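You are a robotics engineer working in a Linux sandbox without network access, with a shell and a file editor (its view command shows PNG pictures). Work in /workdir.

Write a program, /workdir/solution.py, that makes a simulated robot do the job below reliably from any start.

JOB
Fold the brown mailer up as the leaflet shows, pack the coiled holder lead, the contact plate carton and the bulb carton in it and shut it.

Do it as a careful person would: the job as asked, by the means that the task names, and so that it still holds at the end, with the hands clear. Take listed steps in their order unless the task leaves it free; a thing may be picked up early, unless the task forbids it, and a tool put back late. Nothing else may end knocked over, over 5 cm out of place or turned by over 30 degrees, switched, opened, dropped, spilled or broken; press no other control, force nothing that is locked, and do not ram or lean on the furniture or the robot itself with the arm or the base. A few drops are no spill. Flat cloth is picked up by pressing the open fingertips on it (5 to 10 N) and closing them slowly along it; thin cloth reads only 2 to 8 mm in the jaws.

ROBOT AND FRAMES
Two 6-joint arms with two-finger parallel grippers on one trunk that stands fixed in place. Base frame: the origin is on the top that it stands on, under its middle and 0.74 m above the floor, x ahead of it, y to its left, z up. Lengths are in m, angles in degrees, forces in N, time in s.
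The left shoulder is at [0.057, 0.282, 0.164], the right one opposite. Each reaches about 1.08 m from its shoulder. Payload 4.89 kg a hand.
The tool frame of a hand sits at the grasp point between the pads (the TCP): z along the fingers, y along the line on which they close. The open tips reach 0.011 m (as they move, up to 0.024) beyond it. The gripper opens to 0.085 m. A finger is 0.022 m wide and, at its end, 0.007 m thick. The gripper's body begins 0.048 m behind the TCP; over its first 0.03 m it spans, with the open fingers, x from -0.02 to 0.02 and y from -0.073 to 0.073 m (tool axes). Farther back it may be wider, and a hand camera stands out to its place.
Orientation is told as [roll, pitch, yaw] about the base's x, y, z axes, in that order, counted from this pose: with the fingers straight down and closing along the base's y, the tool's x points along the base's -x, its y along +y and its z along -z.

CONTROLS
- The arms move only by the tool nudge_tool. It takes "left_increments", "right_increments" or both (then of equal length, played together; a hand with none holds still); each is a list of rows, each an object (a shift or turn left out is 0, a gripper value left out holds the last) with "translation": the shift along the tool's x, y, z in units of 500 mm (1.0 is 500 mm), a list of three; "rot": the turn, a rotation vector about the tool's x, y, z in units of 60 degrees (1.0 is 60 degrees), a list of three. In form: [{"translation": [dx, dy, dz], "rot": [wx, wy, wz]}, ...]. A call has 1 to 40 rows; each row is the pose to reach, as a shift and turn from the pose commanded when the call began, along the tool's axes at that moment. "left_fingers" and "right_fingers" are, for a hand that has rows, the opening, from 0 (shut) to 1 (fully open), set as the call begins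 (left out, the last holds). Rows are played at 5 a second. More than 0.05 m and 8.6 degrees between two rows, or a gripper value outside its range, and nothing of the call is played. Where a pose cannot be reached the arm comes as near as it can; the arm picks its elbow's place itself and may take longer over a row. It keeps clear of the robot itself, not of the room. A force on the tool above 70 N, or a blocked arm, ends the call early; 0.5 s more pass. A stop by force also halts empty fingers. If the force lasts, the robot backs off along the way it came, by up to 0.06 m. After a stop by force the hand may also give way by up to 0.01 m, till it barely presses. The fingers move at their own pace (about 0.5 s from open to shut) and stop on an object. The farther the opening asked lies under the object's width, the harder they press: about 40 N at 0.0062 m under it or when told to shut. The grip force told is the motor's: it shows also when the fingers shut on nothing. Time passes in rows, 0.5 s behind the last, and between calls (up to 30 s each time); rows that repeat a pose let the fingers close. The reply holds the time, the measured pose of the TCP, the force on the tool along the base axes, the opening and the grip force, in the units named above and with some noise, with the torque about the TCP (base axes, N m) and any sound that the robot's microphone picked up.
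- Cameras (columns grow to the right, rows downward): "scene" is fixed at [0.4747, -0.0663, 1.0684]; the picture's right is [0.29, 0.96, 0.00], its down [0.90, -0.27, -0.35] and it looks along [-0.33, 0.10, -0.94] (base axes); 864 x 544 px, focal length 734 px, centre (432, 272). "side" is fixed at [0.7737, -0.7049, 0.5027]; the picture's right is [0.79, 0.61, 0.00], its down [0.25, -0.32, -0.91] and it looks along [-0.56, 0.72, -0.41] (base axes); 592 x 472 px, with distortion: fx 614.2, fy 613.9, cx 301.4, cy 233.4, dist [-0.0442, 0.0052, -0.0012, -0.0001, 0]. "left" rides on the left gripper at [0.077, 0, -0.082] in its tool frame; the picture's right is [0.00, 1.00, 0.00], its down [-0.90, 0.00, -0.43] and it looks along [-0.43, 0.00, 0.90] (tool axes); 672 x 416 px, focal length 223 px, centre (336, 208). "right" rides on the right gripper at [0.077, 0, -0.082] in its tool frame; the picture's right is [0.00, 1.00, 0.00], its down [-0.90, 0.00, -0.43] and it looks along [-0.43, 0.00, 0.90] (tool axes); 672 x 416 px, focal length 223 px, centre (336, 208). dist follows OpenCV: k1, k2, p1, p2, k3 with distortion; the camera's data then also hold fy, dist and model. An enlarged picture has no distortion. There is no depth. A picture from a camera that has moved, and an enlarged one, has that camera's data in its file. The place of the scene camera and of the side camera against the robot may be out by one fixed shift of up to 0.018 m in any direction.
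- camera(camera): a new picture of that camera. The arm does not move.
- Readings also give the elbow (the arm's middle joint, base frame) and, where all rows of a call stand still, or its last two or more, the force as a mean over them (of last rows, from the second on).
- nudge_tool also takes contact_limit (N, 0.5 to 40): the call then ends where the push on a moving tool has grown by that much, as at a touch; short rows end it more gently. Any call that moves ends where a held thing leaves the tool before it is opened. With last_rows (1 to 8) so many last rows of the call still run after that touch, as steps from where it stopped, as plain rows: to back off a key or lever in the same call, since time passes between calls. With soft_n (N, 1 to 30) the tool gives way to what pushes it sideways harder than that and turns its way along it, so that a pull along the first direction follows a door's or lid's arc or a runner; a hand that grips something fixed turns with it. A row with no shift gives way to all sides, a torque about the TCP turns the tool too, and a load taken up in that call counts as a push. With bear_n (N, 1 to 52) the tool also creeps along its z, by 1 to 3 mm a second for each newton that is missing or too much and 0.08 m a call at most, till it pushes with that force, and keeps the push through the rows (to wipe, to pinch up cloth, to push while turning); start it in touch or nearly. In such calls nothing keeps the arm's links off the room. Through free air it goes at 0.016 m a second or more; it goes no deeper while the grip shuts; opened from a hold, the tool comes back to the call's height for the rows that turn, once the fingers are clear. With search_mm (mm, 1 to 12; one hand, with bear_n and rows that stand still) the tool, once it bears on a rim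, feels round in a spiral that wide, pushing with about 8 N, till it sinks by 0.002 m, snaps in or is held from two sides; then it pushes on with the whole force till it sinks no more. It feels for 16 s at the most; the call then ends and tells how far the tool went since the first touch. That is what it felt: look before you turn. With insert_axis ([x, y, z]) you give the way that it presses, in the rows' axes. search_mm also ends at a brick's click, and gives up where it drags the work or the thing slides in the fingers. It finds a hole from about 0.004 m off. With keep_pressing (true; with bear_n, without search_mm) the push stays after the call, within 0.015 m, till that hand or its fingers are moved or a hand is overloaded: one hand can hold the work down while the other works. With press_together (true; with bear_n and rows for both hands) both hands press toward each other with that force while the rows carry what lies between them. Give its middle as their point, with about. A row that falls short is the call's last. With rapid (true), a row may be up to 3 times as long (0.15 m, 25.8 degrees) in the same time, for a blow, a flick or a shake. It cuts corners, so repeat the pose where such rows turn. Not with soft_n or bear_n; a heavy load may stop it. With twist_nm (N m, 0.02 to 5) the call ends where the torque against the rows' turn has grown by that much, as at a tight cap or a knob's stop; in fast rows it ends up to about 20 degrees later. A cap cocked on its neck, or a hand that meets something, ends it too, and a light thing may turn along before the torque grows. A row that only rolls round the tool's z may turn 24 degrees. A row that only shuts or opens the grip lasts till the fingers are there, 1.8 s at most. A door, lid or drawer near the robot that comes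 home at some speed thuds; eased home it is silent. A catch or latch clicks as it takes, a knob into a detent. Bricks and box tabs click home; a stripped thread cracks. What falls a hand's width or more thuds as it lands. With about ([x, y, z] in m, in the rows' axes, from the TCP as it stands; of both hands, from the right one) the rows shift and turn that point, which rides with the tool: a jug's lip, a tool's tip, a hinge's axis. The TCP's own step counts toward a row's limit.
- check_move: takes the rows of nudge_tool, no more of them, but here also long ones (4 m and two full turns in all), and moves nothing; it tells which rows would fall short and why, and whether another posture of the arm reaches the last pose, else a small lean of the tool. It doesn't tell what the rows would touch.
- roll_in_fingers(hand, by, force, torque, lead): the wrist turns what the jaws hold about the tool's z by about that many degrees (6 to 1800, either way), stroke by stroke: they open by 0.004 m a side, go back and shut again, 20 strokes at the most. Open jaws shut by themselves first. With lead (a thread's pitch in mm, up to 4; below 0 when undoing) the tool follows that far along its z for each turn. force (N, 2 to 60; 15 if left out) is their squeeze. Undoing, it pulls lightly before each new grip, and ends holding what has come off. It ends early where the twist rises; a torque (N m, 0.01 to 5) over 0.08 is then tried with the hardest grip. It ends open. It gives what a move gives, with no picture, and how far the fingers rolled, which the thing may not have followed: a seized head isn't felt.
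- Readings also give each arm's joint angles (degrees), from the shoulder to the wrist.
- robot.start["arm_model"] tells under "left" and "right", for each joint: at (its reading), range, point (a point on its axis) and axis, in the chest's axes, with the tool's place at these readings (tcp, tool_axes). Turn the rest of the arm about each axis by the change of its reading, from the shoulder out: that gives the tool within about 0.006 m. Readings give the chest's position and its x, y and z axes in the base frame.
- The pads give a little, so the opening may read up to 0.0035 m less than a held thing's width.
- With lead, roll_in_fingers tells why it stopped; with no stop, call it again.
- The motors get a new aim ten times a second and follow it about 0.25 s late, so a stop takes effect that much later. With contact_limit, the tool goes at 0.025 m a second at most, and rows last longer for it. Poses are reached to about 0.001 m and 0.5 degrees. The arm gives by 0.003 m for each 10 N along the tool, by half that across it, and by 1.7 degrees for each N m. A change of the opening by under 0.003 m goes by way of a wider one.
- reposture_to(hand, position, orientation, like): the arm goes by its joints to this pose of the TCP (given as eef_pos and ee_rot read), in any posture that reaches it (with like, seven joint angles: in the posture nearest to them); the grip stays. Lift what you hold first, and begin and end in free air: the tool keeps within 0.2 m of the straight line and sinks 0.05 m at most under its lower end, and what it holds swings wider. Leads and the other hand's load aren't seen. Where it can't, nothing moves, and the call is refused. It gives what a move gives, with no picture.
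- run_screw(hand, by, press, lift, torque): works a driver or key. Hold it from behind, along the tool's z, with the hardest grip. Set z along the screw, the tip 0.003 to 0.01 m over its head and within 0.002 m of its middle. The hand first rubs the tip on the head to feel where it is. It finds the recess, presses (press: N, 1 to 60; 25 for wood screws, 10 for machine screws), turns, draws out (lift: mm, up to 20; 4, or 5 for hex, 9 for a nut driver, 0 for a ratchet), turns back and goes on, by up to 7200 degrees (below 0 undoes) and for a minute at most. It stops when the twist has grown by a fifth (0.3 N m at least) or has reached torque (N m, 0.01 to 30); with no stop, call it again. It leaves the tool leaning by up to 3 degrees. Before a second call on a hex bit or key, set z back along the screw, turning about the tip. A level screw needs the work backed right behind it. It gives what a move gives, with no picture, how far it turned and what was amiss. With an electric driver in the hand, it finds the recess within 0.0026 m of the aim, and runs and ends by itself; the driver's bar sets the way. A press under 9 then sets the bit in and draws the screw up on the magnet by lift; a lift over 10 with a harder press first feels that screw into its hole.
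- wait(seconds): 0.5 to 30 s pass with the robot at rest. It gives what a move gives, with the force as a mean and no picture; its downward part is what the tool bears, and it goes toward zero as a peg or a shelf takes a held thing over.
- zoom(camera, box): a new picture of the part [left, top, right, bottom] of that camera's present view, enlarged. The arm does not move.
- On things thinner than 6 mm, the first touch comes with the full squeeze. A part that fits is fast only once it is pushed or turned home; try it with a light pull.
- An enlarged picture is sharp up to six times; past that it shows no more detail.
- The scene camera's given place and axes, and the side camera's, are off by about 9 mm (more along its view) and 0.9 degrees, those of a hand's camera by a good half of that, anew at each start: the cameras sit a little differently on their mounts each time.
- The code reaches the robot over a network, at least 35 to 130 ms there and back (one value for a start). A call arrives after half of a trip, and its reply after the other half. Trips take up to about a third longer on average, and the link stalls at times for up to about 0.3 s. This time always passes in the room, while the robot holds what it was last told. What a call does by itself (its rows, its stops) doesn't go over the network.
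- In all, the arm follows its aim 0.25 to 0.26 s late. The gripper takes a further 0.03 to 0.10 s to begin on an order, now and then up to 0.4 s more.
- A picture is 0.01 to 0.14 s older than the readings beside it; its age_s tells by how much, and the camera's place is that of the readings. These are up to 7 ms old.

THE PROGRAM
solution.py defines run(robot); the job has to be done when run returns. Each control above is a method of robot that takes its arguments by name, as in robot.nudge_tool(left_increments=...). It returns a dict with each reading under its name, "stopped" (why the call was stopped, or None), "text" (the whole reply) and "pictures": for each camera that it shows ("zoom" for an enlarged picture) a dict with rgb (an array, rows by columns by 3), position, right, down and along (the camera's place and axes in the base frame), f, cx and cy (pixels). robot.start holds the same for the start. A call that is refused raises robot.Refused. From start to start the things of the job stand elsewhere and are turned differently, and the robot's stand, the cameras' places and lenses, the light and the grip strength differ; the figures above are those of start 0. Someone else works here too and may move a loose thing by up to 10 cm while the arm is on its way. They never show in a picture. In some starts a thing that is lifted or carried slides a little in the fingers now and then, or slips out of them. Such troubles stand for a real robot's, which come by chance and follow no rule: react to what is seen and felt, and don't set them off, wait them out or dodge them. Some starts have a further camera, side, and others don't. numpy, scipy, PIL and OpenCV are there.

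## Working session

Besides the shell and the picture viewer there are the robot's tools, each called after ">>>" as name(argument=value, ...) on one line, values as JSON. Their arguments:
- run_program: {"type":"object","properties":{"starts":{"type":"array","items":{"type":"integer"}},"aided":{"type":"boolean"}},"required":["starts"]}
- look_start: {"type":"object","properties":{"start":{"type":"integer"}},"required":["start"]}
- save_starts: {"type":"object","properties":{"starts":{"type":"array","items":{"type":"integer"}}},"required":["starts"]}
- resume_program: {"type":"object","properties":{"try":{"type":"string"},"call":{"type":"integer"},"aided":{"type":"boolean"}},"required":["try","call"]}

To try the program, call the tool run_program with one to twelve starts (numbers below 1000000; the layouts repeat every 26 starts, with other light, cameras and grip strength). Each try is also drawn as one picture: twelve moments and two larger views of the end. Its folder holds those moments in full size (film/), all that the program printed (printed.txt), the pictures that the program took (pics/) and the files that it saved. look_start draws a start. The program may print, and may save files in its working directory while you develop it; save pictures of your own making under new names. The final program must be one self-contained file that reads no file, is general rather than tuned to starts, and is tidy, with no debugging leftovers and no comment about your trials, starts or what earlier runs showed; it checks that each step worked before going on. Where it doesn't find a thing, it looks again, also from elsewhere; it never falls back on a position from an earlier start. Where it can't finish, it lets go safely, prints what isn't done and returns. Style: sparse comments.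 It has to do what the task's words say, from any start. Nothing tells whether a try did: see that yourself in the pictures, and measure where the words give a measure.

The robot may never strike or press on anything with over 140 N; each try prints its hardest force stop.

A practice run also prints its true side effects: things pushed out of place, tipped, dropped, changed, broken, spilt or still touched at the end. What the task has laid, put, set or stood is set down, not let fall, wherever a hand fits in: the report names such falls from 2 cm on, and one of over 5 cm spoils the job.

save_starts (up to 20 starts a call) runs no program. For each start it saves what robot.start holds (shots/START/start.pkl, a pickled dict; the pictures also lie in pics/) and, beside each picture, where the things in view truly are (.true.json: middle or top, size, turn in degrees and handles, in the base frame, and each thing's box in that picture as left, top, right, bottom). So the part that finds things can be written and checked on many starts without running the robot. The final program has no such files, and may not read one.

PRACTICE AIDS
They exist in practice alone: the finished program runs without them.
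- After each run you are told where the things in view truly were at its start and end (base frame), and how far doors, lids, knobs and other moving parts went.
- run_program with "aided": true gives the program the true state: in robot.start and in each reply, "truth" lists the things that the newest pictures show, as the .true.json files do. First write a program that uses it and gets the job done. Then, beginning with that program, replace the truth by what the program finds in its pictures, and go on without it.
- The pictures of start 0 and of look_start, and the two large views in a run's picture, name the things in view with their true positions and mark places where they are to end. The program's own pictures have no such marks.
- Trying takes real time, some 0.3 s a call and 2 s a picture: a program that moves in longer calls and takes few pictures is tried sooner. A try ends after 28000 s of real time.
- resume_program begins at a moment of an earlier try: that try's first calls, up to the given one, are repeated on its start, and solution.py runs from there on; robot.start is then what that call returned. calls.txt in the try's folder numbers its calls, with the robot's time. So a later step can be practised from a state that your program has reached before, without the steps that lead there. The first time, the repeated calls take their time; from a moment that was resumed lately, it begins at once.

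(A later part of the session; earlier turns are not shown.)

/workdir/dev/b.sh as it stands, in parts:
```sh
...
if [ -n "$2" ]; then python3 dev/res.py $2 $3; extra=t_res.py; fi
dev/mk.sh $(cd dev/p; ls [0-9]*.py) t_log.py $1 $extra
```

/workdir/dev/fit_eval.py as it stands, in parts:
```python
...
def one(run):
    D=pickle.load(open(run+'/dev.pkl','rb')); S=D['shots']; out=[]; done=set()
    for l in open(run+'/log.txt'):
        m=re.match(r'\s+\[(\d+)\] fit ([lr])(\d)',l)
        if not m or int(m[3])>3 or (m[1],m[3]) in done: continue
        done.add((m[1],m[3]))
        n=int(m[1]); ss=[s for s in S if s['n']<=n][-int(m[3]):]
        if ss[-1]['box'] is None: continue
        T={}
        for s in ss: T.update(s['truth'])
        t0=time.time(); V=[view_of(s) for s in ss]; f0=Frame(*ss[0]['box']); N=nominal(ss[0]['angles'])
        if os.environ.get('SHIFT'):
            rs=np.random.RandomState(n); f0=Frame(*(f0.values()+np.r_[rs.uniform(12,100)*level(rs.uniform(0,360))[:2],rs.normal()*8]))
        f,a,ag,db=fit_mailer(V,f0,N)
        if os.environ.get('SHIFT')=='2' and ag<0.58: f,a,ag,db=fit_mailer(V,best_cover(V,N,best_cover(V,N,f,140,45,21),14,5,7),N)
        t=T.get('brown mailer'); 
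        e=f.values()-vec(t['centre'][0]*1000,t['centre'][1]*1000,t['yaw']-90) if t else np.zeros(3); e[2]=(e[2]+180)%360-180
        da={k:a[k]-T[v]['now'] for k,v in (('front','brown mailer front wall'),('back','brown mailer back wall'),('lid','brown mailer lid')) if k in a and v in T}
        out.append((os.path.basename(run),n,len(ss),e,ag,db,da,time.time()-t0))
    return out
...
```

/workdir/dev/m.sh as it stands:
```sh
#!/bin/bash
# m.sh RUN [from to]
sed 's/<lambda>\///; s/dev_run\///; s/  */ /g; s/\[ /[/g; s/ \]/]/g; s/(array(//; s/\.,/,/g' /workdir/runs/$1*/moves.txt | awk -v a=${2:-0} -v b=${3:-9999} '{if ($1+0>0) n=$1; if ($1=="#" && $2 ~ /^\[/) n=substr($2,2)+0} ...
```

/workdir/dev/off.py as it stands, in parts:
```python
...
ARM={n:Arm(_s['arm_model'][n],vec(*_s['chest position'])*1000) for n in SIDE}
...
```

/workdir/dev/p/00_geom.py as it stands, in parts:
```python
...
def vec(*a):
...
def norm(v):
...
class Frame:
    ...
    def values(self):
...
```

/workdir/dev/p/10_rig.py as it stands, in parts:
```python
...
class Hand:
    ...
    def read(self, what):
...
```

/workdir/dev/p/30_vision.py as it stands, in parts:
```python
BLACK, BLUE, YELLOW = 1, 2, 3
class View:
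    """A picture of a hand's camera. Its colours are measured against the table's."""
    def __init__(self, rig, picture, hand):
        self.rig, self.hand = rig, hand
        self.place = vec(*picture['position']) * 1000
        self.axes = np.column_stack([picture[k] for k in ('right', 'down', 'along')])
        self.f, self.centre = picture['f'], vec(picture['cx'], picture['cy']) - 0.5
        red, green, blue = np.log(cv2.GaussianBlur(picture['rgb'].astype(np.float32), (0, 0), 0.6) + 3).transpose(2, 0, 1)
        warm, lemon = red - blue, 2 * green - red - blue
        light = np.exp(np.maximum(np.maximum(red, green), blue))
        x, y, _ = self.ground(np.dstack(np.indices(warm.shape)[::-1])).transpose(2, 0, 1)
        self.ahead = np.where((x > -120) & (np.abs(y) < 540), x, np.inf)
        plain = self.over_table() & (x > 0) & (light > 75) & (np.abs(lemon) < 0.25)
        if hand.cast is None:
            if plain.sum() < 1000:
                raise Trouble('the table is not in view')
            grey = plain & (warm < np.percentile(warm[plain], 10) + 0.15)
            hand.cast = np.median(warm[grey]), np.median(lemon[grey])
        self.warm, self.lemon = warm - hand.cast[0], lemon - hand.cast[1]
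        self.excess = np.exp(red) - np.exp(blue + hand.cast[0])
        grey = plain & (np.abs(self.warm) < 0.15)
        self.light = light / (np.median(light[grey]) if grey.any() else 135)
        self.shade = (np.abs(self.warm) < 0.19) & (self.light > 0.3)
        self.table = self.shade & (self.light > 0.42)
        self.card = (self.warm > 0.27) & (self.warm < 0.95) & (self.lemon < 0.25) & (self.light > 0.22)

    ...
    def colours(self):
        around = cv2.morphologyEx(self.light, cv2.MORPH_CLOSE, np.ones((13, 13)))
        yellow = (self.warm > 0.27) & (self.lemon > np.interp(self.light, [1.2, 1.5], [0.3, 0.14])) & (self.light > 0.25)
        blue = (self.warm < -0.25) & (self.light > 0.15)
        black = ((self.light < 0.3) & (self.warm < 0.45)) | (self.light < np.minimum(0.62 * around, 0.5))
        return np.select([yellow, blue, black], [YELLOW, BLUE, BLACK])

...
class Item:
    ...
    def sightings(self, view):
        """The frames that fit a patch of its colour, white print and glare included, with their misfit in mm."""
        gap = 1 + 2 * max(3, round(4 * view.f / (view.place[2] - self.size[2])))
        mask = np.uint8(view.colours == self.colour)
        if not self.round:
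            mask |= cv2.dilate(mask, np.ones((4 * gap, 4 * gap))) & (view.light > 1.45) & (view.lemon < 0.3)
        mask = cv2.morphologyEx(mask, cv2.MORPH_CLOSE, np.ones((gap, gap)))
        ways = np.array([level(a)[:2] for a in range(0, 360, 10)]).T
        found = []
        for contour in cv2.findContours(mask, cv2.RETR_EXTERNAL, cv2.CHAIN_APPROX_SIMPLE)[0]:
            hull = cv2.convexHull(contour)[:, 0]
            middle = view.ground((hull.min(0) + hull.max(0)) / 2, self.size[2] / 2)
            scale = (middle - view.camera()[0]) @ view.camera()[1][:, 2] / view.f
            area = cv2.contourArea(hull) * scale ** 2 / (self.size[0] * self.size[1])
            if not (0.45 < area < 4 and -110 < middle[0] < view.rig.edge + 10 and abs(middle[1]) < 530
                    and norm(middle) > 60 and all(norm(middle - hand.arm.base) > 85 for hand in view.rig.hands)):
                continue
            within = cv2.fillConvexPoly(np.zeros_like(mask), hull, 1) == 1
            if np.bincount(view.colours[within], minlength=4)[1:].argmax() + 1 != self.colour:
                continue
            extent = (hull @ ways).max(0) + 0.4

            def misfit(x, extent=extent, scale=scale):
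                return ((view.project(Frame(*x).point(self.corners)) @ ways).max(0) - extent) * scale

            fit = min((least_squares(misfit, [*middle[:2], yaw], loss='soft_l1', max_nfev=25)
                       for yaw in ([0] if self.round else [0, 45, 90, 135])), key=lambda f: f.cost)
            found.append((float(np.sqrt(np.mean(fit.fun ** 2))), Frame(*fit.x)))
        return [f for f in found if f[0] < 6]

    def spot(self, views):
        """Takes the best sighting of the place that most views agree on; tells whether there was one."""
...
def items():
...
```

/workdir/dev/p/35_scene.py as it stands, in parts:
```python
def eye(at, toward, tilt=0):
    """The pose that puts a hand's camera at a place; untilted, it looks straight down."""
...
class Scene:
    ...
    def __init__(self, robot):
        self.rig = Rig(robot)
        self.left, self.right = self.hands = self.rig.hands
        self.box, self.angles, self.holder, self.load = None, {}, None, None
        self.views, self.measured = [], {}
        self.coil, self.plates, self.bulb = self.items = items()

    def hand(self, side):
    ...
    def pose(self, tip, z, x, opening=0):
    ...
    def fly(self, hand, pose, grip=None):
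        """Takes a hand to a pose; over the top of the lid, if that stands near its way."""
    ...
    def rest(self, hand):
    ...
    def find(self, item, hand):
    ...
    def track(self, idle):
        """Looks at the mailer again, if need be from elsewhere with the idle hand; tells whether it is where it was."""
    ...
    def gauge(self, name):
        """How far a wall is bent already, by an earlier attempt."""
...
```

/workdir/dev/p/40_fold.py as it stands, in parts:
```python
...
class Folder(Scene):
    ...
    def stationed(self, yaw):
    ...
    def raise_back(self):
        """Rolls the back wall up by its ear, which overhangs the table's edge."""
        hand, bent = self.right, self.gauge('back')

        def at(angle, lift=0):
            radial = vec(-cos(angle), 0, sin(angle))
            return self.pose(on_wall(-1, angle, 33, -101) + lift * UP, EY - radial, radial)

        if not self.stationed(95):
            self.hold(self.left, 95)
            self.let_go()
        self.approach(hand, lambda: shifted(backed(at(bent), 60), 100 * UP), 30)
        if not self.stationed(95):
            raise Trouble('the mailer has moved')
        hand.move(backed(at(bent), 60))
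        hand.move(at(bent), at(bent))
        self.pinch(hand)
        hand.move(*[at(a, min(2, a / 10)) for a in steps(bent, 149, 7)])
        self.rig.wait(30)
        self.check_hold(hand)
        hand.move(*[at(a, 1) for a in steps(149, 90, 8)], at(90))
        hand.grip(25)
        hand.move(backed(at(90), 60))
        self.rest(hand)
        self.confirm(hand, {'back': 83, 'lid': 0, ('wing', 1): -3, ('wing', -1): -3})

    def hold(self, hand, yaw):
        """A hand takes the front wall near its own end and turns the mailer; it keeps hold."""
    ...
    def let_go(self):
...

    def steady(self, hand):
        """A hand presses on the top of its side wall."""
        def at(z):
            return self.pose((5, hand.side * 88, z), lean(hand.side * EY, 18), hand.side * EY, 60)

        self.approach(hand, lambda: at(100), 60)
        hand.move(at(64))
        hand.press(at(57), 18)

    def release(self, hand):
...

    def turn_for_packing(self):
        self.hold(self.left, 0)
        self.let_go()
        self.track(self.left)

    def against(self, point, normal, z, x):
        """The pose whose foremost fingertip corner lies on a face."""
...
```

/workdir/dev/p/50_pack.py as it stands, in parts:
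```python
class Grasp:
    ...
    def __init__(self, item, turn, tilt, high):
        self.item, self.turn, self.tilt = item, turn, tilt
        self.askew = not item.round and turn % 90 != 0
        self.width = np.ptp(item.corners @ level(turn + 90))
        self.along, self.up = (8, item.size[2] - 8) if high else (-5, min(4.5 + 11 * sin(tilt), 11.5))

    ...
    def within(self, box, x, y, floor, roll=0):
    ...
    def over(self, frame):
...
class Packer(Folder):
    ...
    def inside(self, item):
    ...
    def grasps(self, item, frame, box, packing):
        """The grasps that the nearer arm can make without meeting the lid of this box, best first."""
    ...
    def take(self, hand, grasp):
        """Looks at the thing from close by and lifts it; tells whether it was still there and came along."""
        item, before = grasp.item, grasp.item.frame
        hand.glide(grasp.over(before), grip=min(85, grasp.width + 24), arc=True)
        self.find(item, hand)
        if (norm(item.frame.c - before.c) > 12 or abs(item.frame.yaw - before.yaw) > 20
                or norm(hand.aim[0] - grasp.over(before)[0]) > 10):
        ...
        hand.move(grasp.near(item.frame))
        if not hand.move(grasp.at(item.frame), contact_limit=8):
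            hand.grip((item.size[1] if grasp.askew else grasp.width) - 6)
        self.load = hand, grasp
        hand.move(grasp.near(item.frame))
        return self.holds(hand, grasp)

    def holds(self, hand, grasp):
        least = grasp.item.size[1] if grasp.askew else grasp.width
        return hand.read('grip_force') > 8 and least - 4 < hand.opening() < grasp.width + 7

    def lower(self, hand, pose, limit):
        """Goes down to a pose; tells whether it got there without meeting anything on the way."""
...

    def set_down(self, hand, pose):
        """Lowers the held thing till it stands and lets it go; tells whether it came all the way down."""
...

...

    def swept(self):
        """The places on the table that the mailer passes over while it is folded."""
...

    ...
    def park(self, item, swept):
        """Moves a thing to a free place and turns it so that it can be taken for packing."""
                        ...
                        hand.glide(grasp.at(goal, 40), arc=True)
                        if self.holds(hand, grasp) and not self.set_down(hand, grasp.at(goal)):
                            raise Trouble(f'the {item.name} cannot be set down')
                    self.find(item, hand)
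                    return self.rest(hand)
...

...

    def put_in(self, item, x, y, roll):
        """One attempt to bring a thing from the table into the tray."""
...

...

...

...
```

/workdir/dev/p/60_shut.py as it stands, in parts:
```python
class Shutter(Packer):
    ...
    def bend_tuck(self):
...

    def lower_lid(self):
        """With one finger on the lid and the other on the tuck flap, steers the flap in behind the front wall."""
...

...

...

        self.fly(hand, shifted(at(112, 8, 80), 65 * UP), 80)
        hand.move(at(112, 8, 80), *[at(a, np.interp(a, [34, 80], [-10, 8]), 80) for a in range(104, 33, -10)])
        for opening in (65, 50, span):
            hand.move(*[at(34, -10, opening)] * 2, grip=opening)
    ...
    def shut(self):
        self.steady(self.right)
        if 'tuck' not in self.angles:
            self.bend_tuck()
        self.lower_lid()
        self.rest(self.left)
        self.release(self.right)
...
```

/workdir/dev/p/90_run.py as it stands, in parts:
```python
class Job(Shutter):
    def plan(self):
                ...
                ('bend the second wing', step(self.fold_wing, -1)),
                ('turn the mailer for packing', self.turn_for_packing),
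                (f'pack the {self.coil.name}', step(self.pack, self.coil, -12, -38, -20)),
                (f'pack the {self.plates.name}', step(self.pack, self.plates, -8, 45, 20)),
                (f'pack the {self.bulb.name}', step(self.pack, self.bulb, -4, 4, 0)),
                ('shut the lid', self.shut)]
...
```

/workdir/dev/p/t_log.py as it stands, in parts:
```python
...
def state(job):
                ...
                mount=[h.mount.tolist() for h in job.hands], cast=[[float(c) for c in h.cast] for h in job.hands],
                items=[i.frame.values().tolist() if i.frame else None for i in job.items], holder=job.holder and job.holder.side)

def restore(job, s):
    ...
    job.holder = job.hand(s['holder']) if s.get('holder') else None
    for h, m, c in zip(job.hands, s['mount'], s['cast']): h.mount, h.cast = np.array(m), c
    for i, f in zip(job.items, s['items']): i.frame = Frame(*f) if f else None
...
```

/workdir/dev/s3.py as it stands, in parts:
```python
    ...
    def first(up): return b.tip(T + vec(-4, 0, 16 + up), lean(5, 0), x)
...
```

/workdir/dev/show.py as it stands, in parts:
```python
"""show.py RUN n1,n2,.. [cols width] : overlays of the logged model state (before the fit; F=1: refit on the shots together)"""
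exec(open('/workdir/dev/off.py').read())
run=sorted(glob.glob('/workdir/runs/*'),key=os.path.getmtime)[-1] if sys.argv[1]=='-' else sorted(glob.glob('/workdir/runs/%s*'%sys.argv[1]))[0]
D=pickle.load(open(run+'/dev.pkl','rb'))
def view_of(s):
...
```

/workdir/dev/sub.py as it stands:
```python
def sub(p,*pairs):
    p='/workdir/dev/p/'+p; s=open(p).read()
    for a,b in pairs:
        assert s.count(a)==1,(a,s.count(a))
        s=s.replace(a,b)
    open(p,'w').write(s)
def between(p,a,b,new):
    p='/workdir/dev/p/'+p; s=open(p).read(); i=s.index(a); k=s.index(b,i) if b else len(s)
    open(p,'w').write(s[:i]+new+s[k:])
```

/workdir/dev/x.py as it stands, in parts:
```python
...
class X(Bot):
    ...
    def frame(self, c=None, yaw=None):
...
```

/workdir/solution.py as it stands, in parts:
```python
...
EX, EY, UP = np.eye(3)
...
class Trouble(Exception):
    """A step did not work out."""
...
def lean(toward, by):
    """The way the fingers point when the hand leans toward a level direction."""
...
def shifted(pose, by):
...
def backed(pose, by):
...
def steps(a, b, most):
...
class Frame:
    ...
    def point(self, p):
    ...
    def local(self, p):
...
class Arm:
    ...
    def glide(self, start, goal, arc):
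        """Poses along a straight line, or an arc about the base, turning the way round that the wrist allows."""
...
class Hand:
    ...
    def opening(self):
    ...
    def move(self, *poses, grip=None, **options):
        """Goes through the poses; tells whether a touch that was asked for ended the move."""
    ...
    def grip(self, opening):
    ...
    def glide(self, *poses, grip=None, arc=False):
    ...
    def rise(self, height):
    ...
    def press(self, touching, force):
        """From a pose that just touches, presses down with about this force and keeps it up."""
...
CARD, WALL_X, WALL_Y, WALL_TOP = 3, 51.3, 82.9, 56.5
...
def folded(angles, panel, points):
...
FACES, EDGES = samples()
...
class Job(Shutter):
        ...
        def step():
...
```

View /tmp/a.png

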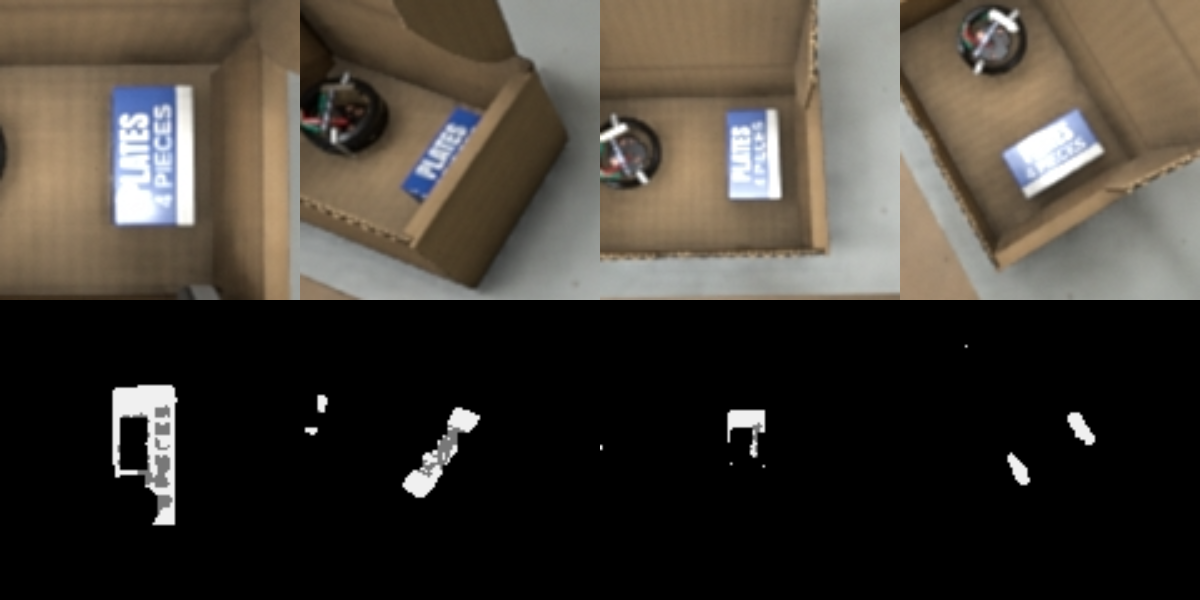

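```bash
cd /workdir; python3 dev/items_eval.py 061 063 064 065 066 067 068 > /tmp/before.txt 2>&1 &
sleep 3; cat > /tmp/e.py <<'E'
exec(open('/workdir/dev/sub.py').read())
sub('30_vision.py',
("""        self.light = light / (np.median(light[grey]) if grey.any() else 135)
""","""        usual = np.median(light[grey]) if grey.any() else 135
        self.light, self.glare = light / usual, light / min(1.45 * usual, 235)
"""),
("np.interp(self.light, [1.2, 1.5], [0.3, 0.14])","np.interp(self.glare, [0.83, 1.03], [0.3, 0.14])"),
("""(view.light > 1.45) & (view.lemon < 0.3)""","""((view.glare > 1) | (view.warm < -0.15)) & (view.lemon < 0.3)"""))
E
python3 /tmp/e.py; python3 dev/items_eval.py 061 063 064 065 066 067 068 > /tmp/after.txt 2>&1; wait; for f in before after; do echo $f; grep -c MISS /tmp/$f.txt; grep -c EXTRA /tmp/$f.txt; grep -c FALSE /tmp/$f.txt; tail -3 /tmp/$f.txt; done; diff <(cut -d'[' -f1 /tmp/before.txt) <(cut -d'[' -f1 /tmp/after.txt) | grep '^[<>]' | head -40
```

```text
before
101
117
0
contact plate carton 796 [1.79 1.   1.53] [11.84 74.27  5.9 ]
bulb carton 776 [2.08 2.13 2.54] [11.96 46.3   5.81]
coiled holder lead 607 [1.43 0.   1.88] [11.62  0.    5.83]
after
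102
141
0
contact plate carton 798 [1.82 0.87 1.15] [11.77 54.23  5.98]
bulb carton 714 [1.6  0.85 1.69] [11.95 46.81  5.93]
coiled holder lead 607 [1.43 0.   1.88] [11.62  0.    5.83]
< 065_start11 7 bulb  EXTRA 
< 065_start11 67 bulb  MISS 
< 065_start11 75 bulb  MISS 
< 065_start11 107 bulb  MISS 
< 065_start11 110 bulb  MISS 
< 065_start11 121 bulb  MISS 
< 065_start11 169 bulb  MISS 
< 065_start11 175 bulb  MISS 
> 065_start11 68 bulb  EXTRA 
< 065_start11 256 bulb  MISS 
< 065_start11 266 bulb  MISS 
< 065_start11 274 bulb  MISS 
< 065_start11 296 conta MISS 
< 065_start11 298 bulb  MISS 
> /065_start2 270 conta EXTRA 
> /065_start2 270 bulb  EXTRA 
> /065_start2 303 bulb  MISS 
> 065_start23 9 bulb  MISS 
> /066_start0 145 bulb  EXTRA 
> /066_start0 432 bulb  MISS 
> /066_start1 149 bulb  MISS 
> /066_start1 161 bulb  MISS 
< /066_start4 21 bulb  EXTRA 
< /066_start4 94 conta EXTRA 
< /066_start6 59 conta EXTRA 
> /066_start6 280 bulb  EXTRA 
> /066_start6 330 bulb  EXTRA 
> /066_start6 338 conta EXTRA 
> /066_start8 14 conta EXTRA 
> /066_start8 385 bulb  EXTRA 
> /066_start8 398 bulb  MISS 
> /067_start1 367 bulb  MISS 
> 067_start10 36 bulb  MISS 
> 067_start10 379 bulb  EXTRA 
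> 067_start10 379 bulb  MISS 
> 067_start13 5 bulb  EXTRA 
> 067_start13 5 bulb  MISS 
> 067_start13 7 bulb  EXTRA 
> 067_start13 196 bulb  EXTRA 
< 067_start13 279 bulb  EXTRA 
```

```bash
cd /workdir; cat > /tmp/ev.py <<'E'
exec(open('/workdir/dev/off.py').read())
import multiprocessing as mp
src=open('/workdir/dev/p/30_vision.py').read()
OLDY=("np.interp(self.glare, [0.83, 1.03], [0.3, 0.14])","np.interp(self.light, [1.2, 1.5], [0.3, 0.14])")
G="((view.glare > 1) | (view.warm < -0.15))"
V={'old':[OLDY,(G,"(view.light > 1.45)")],'new':[],'oldY':[OLDY],'oldY,glare':[OLDY,(G,"(view.glare > 1)")],'newY,glare':[(G,"(view.glare > 1)")],
   'oldY,blueonly':[OLDY,(G,"((view.glare > 1) | (view.warm < -0.15) & (self.colour == BLUE))")]}
def work(a):
    name,run=a; s_=src
    for x,y in V[name]: assert x in s_; s_=s_.replace(x,y)
    exec(s_,globals()); out=[]
    L=open(run+'/log.txt').read()
    for s in pickle.load(open(run+'/dev.pkl','rb'))['shots']:
        if s['cast'] is None: continue
        for it in items()[1:]:
            if f"[{s['n']}] spot {it.name[:5]} {s['hand'][0]}1" not in L: continue
            v=View(types.SimpleNamespace(edge=s['edge'],hands=[types.SimpleNamespace(arm=a) for a in ARM.values()]),s['pic'],types.SimpleNamespace(name=s['hand'],mount=s['mount'],cast=s['cast']))
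            t=s['truth'].get(it.name)
            if not t or t['centre'][2]>0.02: continue
            c=vec(*t['centre'])*1000
            if it.spot([v]): out.append((name,it.name[:5],norm((it.frame.c-c)[:2]),abs((it.frame.yaw-t['yaw']+90)%180-90),run[-11:],s['n']))
            else: out.append((name,it.name[:5],99,99,run[-11:],s['n']))
    return out
runs=[r for r in sorted(glob.glob('/workdir/runs/06[3-8]*')) if os.path.exists(r+'/log.txt') and os.path.exists(r+'/dev.pkl')]
with mp.Pool(4) as P: R=sum(P.map(work,[(n,r) for n in V for r in runs]),[])
for n in V:
    for k in ('conta','bulb '):
        A=[r for r in R if r[0]==n and r[1]==k]; a=np.array([r[2:4] for r in A])
        print(f'{n:14}',k,len(a),np.median(a,0),np.percentile(a,90,0),[(r[4],r[5],round(r[2]),round(r[3])) for r in A if r[2]>5 or r[3]>7])
E
nproc; time python3 /tmp/ev.py | cut -c1-330
```

```text
2
old            conta 87 [1.44 0.28] [2.95 1.69] [('063_start18', 63, 2, 8), ('065_start11', 296, 99, 99)]
old            bulb  85 [2.13 1.5 ] [3.65 3.44] [('067_start10', 27, 31, 1)]
new            conta 87 [1.66 0.36] [3.03 1.63] [('063_start18', 63, 2, 8)]
new            bulb  85 [1.11 0.46] [2.08 1.75] [('/065_start2', 299, 7, 4), ('067_start10', 27, 31, 0), ('/067_start4', 371, 8, 4)]
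oldY           conta 87 [1.66 0.36] [3.03 1.63] [('063_start18', 63, 2, 8)]
oldY           bulb  85 [1.13 0.46] [2.08 1.75] [('/065_start2', 299, 7, 4), ('067_start10', 27, 31, 0), ('/067_start4', 371, 8, 4)]
oldY,glare     conta 87 [1.42 0.28] [2.84 1.52] [('063_start18', 63, 2, 8)]
oldY,glare     bulb  85 [2.13 1.55] [3.65 3.44] [('067_start10', 27, 31, 1)]
newY,glare     conta 87 [1.42 0.28] [2.84 1.52] [('063_start18', 63, 2, 8)]
newY,glare     bulb  85 [2.13 1.55] [3.65 3.43] [('067_start10', 27, 31, 1)]
oldY,blueonly  conta 87 [1.66 0.36] [3.03 1.63] [('063_start18', 63, 2, 8)]
oldY,blueonly  bulb  85 [2.13 1.55] [3.65 3.44] [('067_start10', 27, 31, 1)]
real	0m26.762s
user	0m44.482s
sys	0m6.837s
```

```bash
cd /workdir; cat > /tmp/e.py <<'E'
exec(open('/workdir/dev/sub.py').read())
sub('30_vision.py',
("""        self.light, self.glare = light / usual, light / min(1.45 * usual, 235)
""","""        self.light, self.white = light / usual, light > min(1.45 * usual, 235)
"""),
("np.interp(self.glare, [0.83, 1.03], [0.3, 0.14])","np.interp(self.light, [1.2, 1.5], [0.3, 0.14])"),
("""((view.glare > 1) | (view.warm < -0.15)) & (view.lemon < 0.3)""","""view.white & (view.lemon < 0.3)"""))
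E
python3 /tmp/e.py; W=170 dev/m.sh 067_start10 20 45 | grep -v "^check"; W=170 dev/m.sh 067_start15 | grep -B8 -A3 TROUBLE | grep -v "^check"; cat dev/fit_eval.py; cat dev/fake.py | head -50
```

```text
20 free_places/rest l [304.2 163.4 149.9] F[-0.6 0.6 -0.8] o85.2 g0
26 park/take l [170.9 104.5 89.5] F[1. -0.6 0.8] o52.3 g0
# [27] spot bulb l1 [254.3 169.6 -53.1] true [231, 190, 14.]), -54.0)
28 park/take l [171.5 125.3 55.] F[0.1 0. -0.1] o52.3 g0
29 park/take l [170.9 144.9 12.6] F[0.4 -0.2 -0.2] o52.3 g0
30 park/take l [170.9 146.5 9.6] F[0.1 -0.2 -0.] o22.4 g0
31 park/take l [170.4 127.8 51.5] F[0.5 0.4 -0.5] o22.4 g0
# [32] spot bulb l1 [203.5 220.5 -53.6] true [202, 220, 14.]), -54.0)
33 rest/rise l [170.9 127.3 85.5] F[-0.6 0.8 0.6] o22.4 g0
34 park/rest l [304.3 163.8 149.7] F[-0.5 0.1 0.6] o85.0 g0
35 free_places/rest l [303.3 162.9 149.6] F[-0.7 -1.1 0.8] o85.0 g0
41 park/take l [246.9 193.8 93.5] F[0.6 0.9 -0.3] o80.5 g0
# [42] spot conta l1 [250.5 259.6 82.7] true [250, 259, 10.]), 82.0)
43 park/take l [232.9 206.3 58.7] F[0.3 0.3 0.2] o80.5 g0
44 park/take l [219.5 216.4 16.4] F[0.3 0. -0.3] o80.5 g0
45 park/take l [217.6 219.2 10.8] F[-0.7 -0.1 3.5] o55.7 g12
50 park/take l [-72.2 291.4 76.7] F[0.2 -0.4 -0.8] o80.2 g0
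# [51] spot conta l1 [56.1 297.2 -37.1] true [56, 295, 10.]), -37.0)
52 park/take l [-83.8 318.3 49.7] F[-0.1 0.7 0.2] o80.2 g0
53 park/take l [-89.9 340.8 15.7] F[-0. -0.8 0.2] o80.2 g0
54 park/take l [-93.6 347.8 9.3] F[0.2 -0.1 -0.] o31.5 g18
55 park/take l [-84.4 325.2 43.1] F[0.5 -0.2 -3.2] o31.5 g18
56 clear_table/park l [91.7 396.8 50.9] F[0.9 -0.5 0.7] o31.5 g18
57 park/set_down l [91.5 395.4 41.8] F[0.2 -0.4 0.4] o31.5 g17
#TROUBLE 1 call 57 clear_table:1129/park:1116 the contact plate carton cannot be set down
58 put_back/rise l [91.7 395.2 78.7] F[1.2 0.1 -0.4] o31.5 g18
59 withdraw/put_back l [-93.7 343.3 32.2] F[1.3 -4.8 15.] o31.5 g18
60 put_back/set_down l [-94.2 344. 28.9] F[-0.5 0.1 -0.9] o31.5 g17
"""fit_eval.py RUNS : refit all logged tracking views with nominal angles"""
exec(open('/workdir/dev/off.py').read())
import re, multiprocessing as mp
def view_of(s):
    rig=types.SimpleNamespace(edge=s['edge'],hands=[types.SimpleNamespace(arm=a) for a in ARM.values()]); h=types.SimpleNamespace(name=s['hand'],mount=s['mount'],cast=s['cast'])
    return View(rig,s['pic'],h)
def nominal(A):
    N={}
    for k,v in A.items():
        n=k if isinstance(k,str) else k[0]
        N[k]={'front':88,'back':83 if A.get('lid',0)<45 else 89,'lid':0 if v<45 else 90,'wing':92 if v>45 else -3,'tuck':50 if v<70 else 90}.get(n,90)
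    if 'front' in N:
        for s in (1,-1): N.setdefault(('front ear',s),-4)
    if 'back' in N:
        for s in (1,-1): N.setdefault(('wing',s),-3)
    return N
def one(run):
    D=pickle.load(open(run+'/dev.pkl','rb')); S=D['shots']; out=[]; done=set()
    for l in open(run+'/log.txt'):
        m=re.match(r'\s+\[(\d+)\] fit ([lr])(\d)',l)
        if not m or int(m[3])>3 or (m[1],m[3]) in done: continue
        done.add((m[1],m[3]))
        n=int(m[1]); ss=[s for s in S if s['n']<=n][-int(m[3]):]
        if ss[-1]['box'] is None: continue
        T={}
        for s in ss: T.update(s['truth'])
        t0=time.time(); V=[view_of(s) for s in ss]; f0=Frame(*ss[0]['box']); N=nominal(ss[0]['angles'])
        if os.environ.get('SHIFT'):
            rs=np.random.RandomState(n); f0=Frame(*(f0.values()+np.r_[rs.uniform(12,100)*level(rs.uniform(0,360))[:2],rs.normal()*8]))
        f,a,ag,db=fit_mailer(V,f0,N)
        if os.environ.get('SHIFT')=='2' and ag<0.58: f,a,ag,db=fit_mailer(V,best_cover(V,N,best_cover(V,N,f,140,45,21),14,5,7),N)
        t=T.get('brown mailer'); 
        e=f.values()-vec(t['centre'][0]*1000,t['centre'][1]*1000,t['yaw']-90) if t else np.zeros(3); e[2]=(e[2]+180)%360-180
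        da={k:a[k]-T[v]['now'] for k,v in (('front','brown mailer front wall'),('back','brown mailer back wall'),('lid','brown mailer lid')) if k in a and v in T}
        out.append((os.path.basename(run),n,len(ss),e,ag,db,da,time.time()-t0))
    return out
if __name__=='__main__':
    runs=[r for p in sys.argv[1:] for r in sorted(glob.glob('/workdir/runs/%s*'%p))]
    R=[x for o in mp.Pool(2).map(one,runs) for x in o]
    if os.environ.get('SHIFT'):
        W=[r for r in R if norm(r[3][:2])>5 or abs(r[3][2])>3]
        print(len(R),len(W),'wrong; agree',np.percentile([r[4] for r in W],[50,90,95,99,100]))
        for r in sorted(W,key=lambda r:-r[4])[:10]: print(*r[:4],'%.2f'%r[4],r[5])
        sys.exit()
    for r in R:
        if r[4]<0.68 or norm(r[3][:2])>2.6 or abs(r[3][2])>1.5 or any(abs(v)>7 for v in r[6].values()) or not np.all(r[5]<[1.2,1.2,.7]): print(*r[:4],'%.2f'%r[4],r[5],{k:round(v) for k,v in r[6].items()})
    print(len(R),'fits; rms',np.sqrt(np.mean([r[3]**2 for r in R],0)),'agree pct',np.percentile([r[4] for r in R],[0,5,25,50]),'t',np.mean([r[7] for r in R]))
"""kinematic dry run: checks reach, joint limits, wrist distance, left elbow"""
exec(open('/workdir/dev/off.py').read())
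import traceback,warnings; warnings.simplefilter('ignore')
class Fake:
    Refused=type('Refused',(Exception,),{})
    def __init__(self,n):
        self.start=pickle.load(open(f'/workdir/shots/{n}/start.pkl','rb')); self.state=dict(self.start); self.state['text']=''; self.state['stopped']=None
        self.q={h:np.array(self.start[h+'_joint angles'])[Arm.USED] for h in SIDE}
        self.P={h:ARM[h].forward(self.q[h])[:2] for h in SIDE}; self.notes={}
        for h in SIDE: self.put(h); self.state[h+'_force']=[0,0,0]
        self.start=dict(self.state)
    def put(self,h):
        p,R=self.P[h]; self.state[h+'_eef_pos']=p/1000; self.state[h+'_ee_rot']=Rotation.from_matrix(R@np.diag([-1.,1,-1])).as_euler('xyz',degrees=True)
        self.state[h+'_joint angles']=np.insert(self.q[h],2,0)
    def note(self,key,val,worse=max):
        fr=[f.name for f in traceback.extract_stack() if f.name not in('move','glide','grip','call','nudge_tool','note','<lambda>','<module>','settle','rise')][-2:]
        k=(key,'/'.join(fr)); self.notes[k]=round(worse(self.notes.get(k,val),val))
    def nudge_tool(self,**kw):
        for h in SIDE:
            if h+'_fingers' in kw: self.state[h+'_opening']=max(.003,kw[h+'_fingers']*.085)
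            p0,R0=self.P[h]
            for row in kw.get(h+'_increments',[]):
                P=self.P[h]=p0+R0@vec(*row['translation'])*500,R0@spin(vec(*row['rot'])*60)
                A=ARM[h]; q=A.solve(P,self.q[h])
                if q is None: self.note(h+' unreachable',1); continue
                if np.abs(q-self.q[h]).max()>25: self.note(h+' jump',np.abs(q-self.q[h]).max())
                self.q[h]=q; pts=A.forward(q)[2]
                for i in np.flatnonzero((q<A.low+3)|(q>A.high-3)): self.note(h+f' limit j{i+1}',abs(q[i]))
                w=norm((P[0]-242*P[1][:,2]-A.base)[:2])
                if w<285: self.note(h+' wrist',w,min)
                if abs(q[4])<12: self.note(h+' j5',abs(q[4]),min)
                if q[2]<25: self.note(h+' j3',q[2],min)
                if h=='left' and pts[2][1]>480: self.note('elbow',pts[2][1])
                if h=='left' and pts[3][1]>480: self.note('wrist1',pts[3][1])
                if os.environ.get('V') and h=='left' and pts[2:,1].max()>490: print(P[0].round(),P[1][:,2],P[1][:,0],pts[2].round(),pts[3].round(),q.round())
            self.put(h)
        self.state['text']='heard: click'
        return dict(self.state)
    def wait(self,**kw): return dict(self.state)
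    def check_move(self,**kw): return dict(text='all reached')
def stub(cls,n,edge):
    class J(cls):
        def track(self,hand): return True
        def survey(self):
            T=truth(n); m=T['brown mailer']; self.box=Frame(m['centre'][0]*1000,m['centre'][1]*1000,m['yaw']-90); self.rig.edge=edge
            for i in self.items: i.frame=Frame(*vec(*T[i.name]['centre'][:2])*1000,T[i.name]['yaw']) if i.name in T else None
            for h in self.hands:
                self.rest(h)
                for y, toward, tilt in ((40, 0, 15), (30, 60, 8), (0, -75, 0)): h.glide(eye((230 + 5 * tilt, h.side * y, 290), h.side * toward, tilt))
                self.rest(h)
```

```bash
cd /workdir; W=170 dev/m.sh 067_start15 55 100 | grep -v "^check"; grep -c . runs/067_start15/printed.txt
```

```text
55 park/take l [-84.4 325.2 43.1] F[0.5 -0.2 -3.2] o31.5 g18
56 clear_table/park l [91.7 396.8 50.9] F[0.9 -0.5 0.7] o31.5 g18
57 park/set_down l [91.5 395.4 41.8] F[0.2 -0.4 0.4] o31.5 g17
#TROUBLE 1 call 57 clear_table:1129/park:1116 the contact plate carton cannot be set down
58 put_back/rise l [91.7 395.2 78.7] F[1.2 0.1 -0.4] o31.5 g18
59 withdraw/put_back l [-93.7 343.3 32.2] F[1.3 -4.8 15.] o31.5 g18
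60 put_back/set_down l [-94.2 344. 28.9] F[-0.5 0.1 -0.9] o31.5 g17
61 withdraw/back_off l [-93.5 342.4 31.2] F[-0.2 0.3 -0.] o45.4 g0
62 withdraw/back_off l [-77. 299.6 68.4] F[0.4 0.6 -0.5] o45.4 g0
63 withdraw/back_off r [187.1 -226.4 149.6] F[-0.2 -0.3 0.2] o85.0 g0
64 withdraw/back_off r [225.7 -243.1 191.8] F[-0.6 0.7 -0.5] o85.0 g0
65 rest/rise l [-77.2 299.8 85.1] F[0.3 -0.2 0.4] o45.4 g0
66 withdraw/rest l [202.7 303.6 149.3] F[-0.2 -0.4 0.4] o85.0 g0
67 withdraw/rest r [187.4 -227.5 150.3] F[-0.9 -0.2 -0.2] o85.0 g0
70 free_places/rest l [199.5 303.3 149.9] F[-0.4 0.5 0.1] o85.0 g0
81 park/take l [-71.5 288.6 77.4] F[0.1 0.3 -0.9] o80.4 g0
# [82] spot conta l1 [57.8 290.1 -67.1] true [58, 289, 10.]), -67.0)
# [83] spot conta l1 [58.3 290.1 -67.3] true [58, 289, 10.]), -67.0)
84 rest/rise l [-71.5 288.5 84.6] F[-0.3 -0.1 0.3] o80.4 g0
85 park/rest l [201.7 303.6 150.9] F[0.3 -0.4 0.] o85.0 g0
88 free_places/rest l [199.5 302.7 149.9] F[-0.2 0.3 -0.5] o85.0 g0
94 park/take l [-73.6 292.4 82.2] F[0.7 0.1 -0.4] o56.4 g0
# [95] spot conta l1 [59.2 290.8 -68.4] true [58, 289, 10.]), -67.0)
96 park/take l [-81.7 316.6 53.] F[-0.4 -0.1 0.3] o56.4 g0
97 park/take l [-89.6 338.9 14.5] F[-0.3 0.8 -0.4] o56.4 g0
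98 park/take l [-89.7 339.9 12.2] F[-0.5 0.6 4.3] o31.5 g17
99 park/take l [-83.1 319.8 50.1] F[-0.4 -0.4 -0.9] o31.5 g17
100 clear_table/park l [94.4 392. 52.8] F[0.1 -0.6 -0.6] o31.5 g17
3
```

```bash
cd /workdir; cat > /tmp/e.py <<'E'
exec(open('/workdir/dev/sub.py').read())
sub('40_fold.py',
("""        if not self.stationed(95):
            self.hold(self.left, 95)
            self.let_go()
""","""        self.position(95)
"""),
("""    def turn_for_packing(self):
        self.hold(self.left, 0)
        self.let_go()
        self.track(self.left)

""",""),
("""    def steady(self, hand):""",'''    def position(self, yaw):
        """Leaves the mailer at its station, with no hand on it."""
        if self.holder or not self.stationed(yaw):
            self.hold(self.left, yaw)
            self.let_go()
            self.track(self.left)

    def steady(self, hand):'''))
sub('35_scene.py',("self.views, self.measured = [], {}","self.views, self.measured, self.packed = [], {}, {}"))
sub('50_pack.py',
("""        self.askew = not item.round and turn % 90 != 0
""","""        self.askew = not item.round and turn % 90 != 0
"""),
("""        if not hand.move(grasp.at(item.frame), contact_limit=8):
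            hand.grip((item.size[1] if grasp.askew else grasp.width) - 6)
""","""        if not hand.move(grasp.at(item.frame), contact_limit=8):
            hand.grip(item.size[1] - 6)
            if not self.holds(hand, grasp):
                hand.grip(13)
"""),
("""        least = grasp.item.size[1] if grasp.askew else grasp.width
        return hand.read('grip_force') > 8 and least - 4 < hand.opening() < grasp.width + 7
""","""        return hand.read('grip_force') > 8 and 16 < hand.opening() < grasp.width + 7
"""),
("""                        if self.holds(hand, grasp) and not self.set_down(hand, grasp.at(goal)):
                            raise Trouble(f'the {item.name} cannot be set down')
""","""                        if self.holds(hand, grasp):
                            self.set_down(hand, grasp.at(goal))
"""))
between('50_pack.py','    def set_down(self','    def swept(self','''    def leave(self, hand):
        self.load = None
        hand.grip(hand.opening() + 7)
        hand.move(backed(hand.aim, 85))

    def set_down(self, hand, pose):
        """Stands the held thing on the table; one that has swung down in the fingers is eased flat first."""
        if not self.lower(hand, pose, 4):
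            self.lower(hand, pose, 15)
        self.leave(hand)

    def put_back(self, hand):
        if self.load and self.load[0] is hand and self.holds(*self.load):
            grasp = self.load[1]
            hand.rise(95)
            hand.glide(grasp.over(grasp.item.frame), arc=True)
            self.set_down(hand, grasp.at(grasp.item.frame))

    def drag(self, hand, item, goal):
        """Draws a thing to a place in or beside the tray, with a fingertip pressed on it."""
        start = self.box.local(item.frame.c)
        way = self.box.R @ (goal - start) * (1 + 3 / norm(goal - start))

        def at(up):
            return self.pose((min(start[0], 16), start[1], up), lean(EX, 25), -EX)

        hand.glide(backed(at(64), 80), grip=0)
        hand.move(at(64))
        if hand.move(*[at(up) for up in range(62, 9, -2)], contact_limit=2):
            hand.press(hand.aim, 6)
            hand.move(*[shifted(hand.aim, s * way) for s in steps(0, 1, 3 / norm(way))])
        hand.move(shifted(hand.aim, 20 * UP), backed(hand.aim, 110))

''')
between('50_pack.py','    def put_in(self',None,'''    def put_in(self, hand, item, x, y, roll):
        """One attempt to bring a thing from the table into the tray."""
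        grasp = next(self.grasps(item, item.frame, self.box, True), None)

        def way():
            return [grasp.within(self.box, *place) for place in (
                (15, hand.side * 200, 40), (15, hand.side * 150, 72), (15, 0.7 * y, 72), (x + 12, 0.8 * y, 62, roll),
                (x, y, 20, roll), (x, y, CARD, roll))]

        if grasp is None and norm(item.frame.c - self.box.c) < 172:
            self.drag(hand, item, vec(15, hand.side * 182, 0))
            return self.find(item, hand)
        if grasp is None:
            return self.park(item, self.box.point(folded(self.angles, *FACES))[:, :2])
        if self.take(hand, grasp):
            hand.glide(way()[0], arc=True)
        for _ in range(3):
            if not self.holds(hand, grasp):
                self.rest(hand)
                return self.look_in(hand, item)
            self.track(self.hand(-hand.side))
            hand.move(*way()[:4])
            if (self.holds(hand, grasp) and not hand.move(way()[4], contact_limit=5)
                    and self.holds(hand, grasp) and self.lower(hand, way()[5], 4)):
                self.leave(hand)
                return self.look_in(hand, item)
            hand.move(*way()[3::-1])
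        raise Trouble(f'the {item.name} does not go into the tray')

    def look_in(self, hand, item):
        hand.glide(eye(self.box.point((15, 0, 235)), self.box.yaw), grip=60)
        self.track(self.hand(-hand.side))
        self.find(item, hand)
        self.rest(hand)

    def adjust(self, item, goal):
        """Shifts a thing within the tray, which the other hand keeps from sliding."""
        side = 1 if self.box.local(item.frame.c)[1] + goal[1] > 0 else -1
        self.steady(self.hand(-side))
        self.drag(self.hand(side), item, goal)
        self.release(self.hand(-side))
        self.look_in(self.hand(side), item)

    def pack(self, item, x, y, roll):
        """Things at the ends of the row are set down tilted, which keeps the gripper's knuckles off the side walls."""
        self.position(0)
        for _ in range(6):
            if not self.inside(item):
                self.put_in(self.hand(item.frame.c[1]), item, x, y, roll)
        for _ in range(3):
            if self.inside(item) and norm(self.box.local(item.frame.c) - (x, y, 0)) > 8:
                self.adjust(item, vec(x, y, 0))
        if not self.inside(item):
            raise Trouble(f'the {item.name} is not in the tray')
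        self.packed[item] = self.box.local(item.frame.point(item.corners))[:, 1]

    def pack_between(self, item):
        self.pack(item, -4, (self.packed[self.coil].max() + self.packed[self.plates].min()) / 2, 0)
''')
sub('90_run.py',("""                ('turn the mailer for packing', self.turn_for_packing),
""",""),("step(self.pack, self.bulb, -4, 4, 0)","step(self.pack_between, self.bulb)"))
sub('60_shut.py',("def lower_lid(self):","def lower_lid(self, start):"),
("""        self.fly(hand, shifted(at(112, 8, 80), 65 * UP), 80)
        hand.move(at(112, 8, 80), *[at(a, np.interp(a, [34, 80], [-10, 8]), 80) for a in range(104, 33, -10)])
""","""        sweep = [at(a, np.interp(a, [34, 80], [-10, 8]), 80) for a in [start, *steps(start, 34, 10)]]
        self.fly(hand, shifted(sweep[0], 65 * UP), 80)
        hand.move(*sweep)
"""),
("""        self.steady(self.right)
        if 'tuck' not in self.angles:
            self.bend_tuck()
        self.lower_lid()
""","""        if 'tuck' in self.angles:
            self.gauge('lid')
            self.steady(self.right)
        else:
            self.position(0)
            self.steady(self.right)
            self.bend_tuck()
        self.lower_lid(max(34, 112 - self.angles['lid']))
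"""))
sub('t_log.py',("holder=job.holder and job.holder.side)","holder=job.holder and job.holder.side,\n                packed=[job.packed[i].tolist() if i in job.packed else None for i in job.items])"),
("    for h, m, c in zip(job.hands","    job.packed = {i: np.array(p) for i, p in zip(job.items, s.get('packed', [])) if p}\n    for h, m, c in zip(job.hands"))
E
python3 /tmp/e.py; echo "PROBE = ()" > dev/p/t_all.py; dev/b.sh t_all.py; python3 -m pyflakes solution.py 2>&1 | head
```

```text
built
python3.13: No module named pyflakes
```

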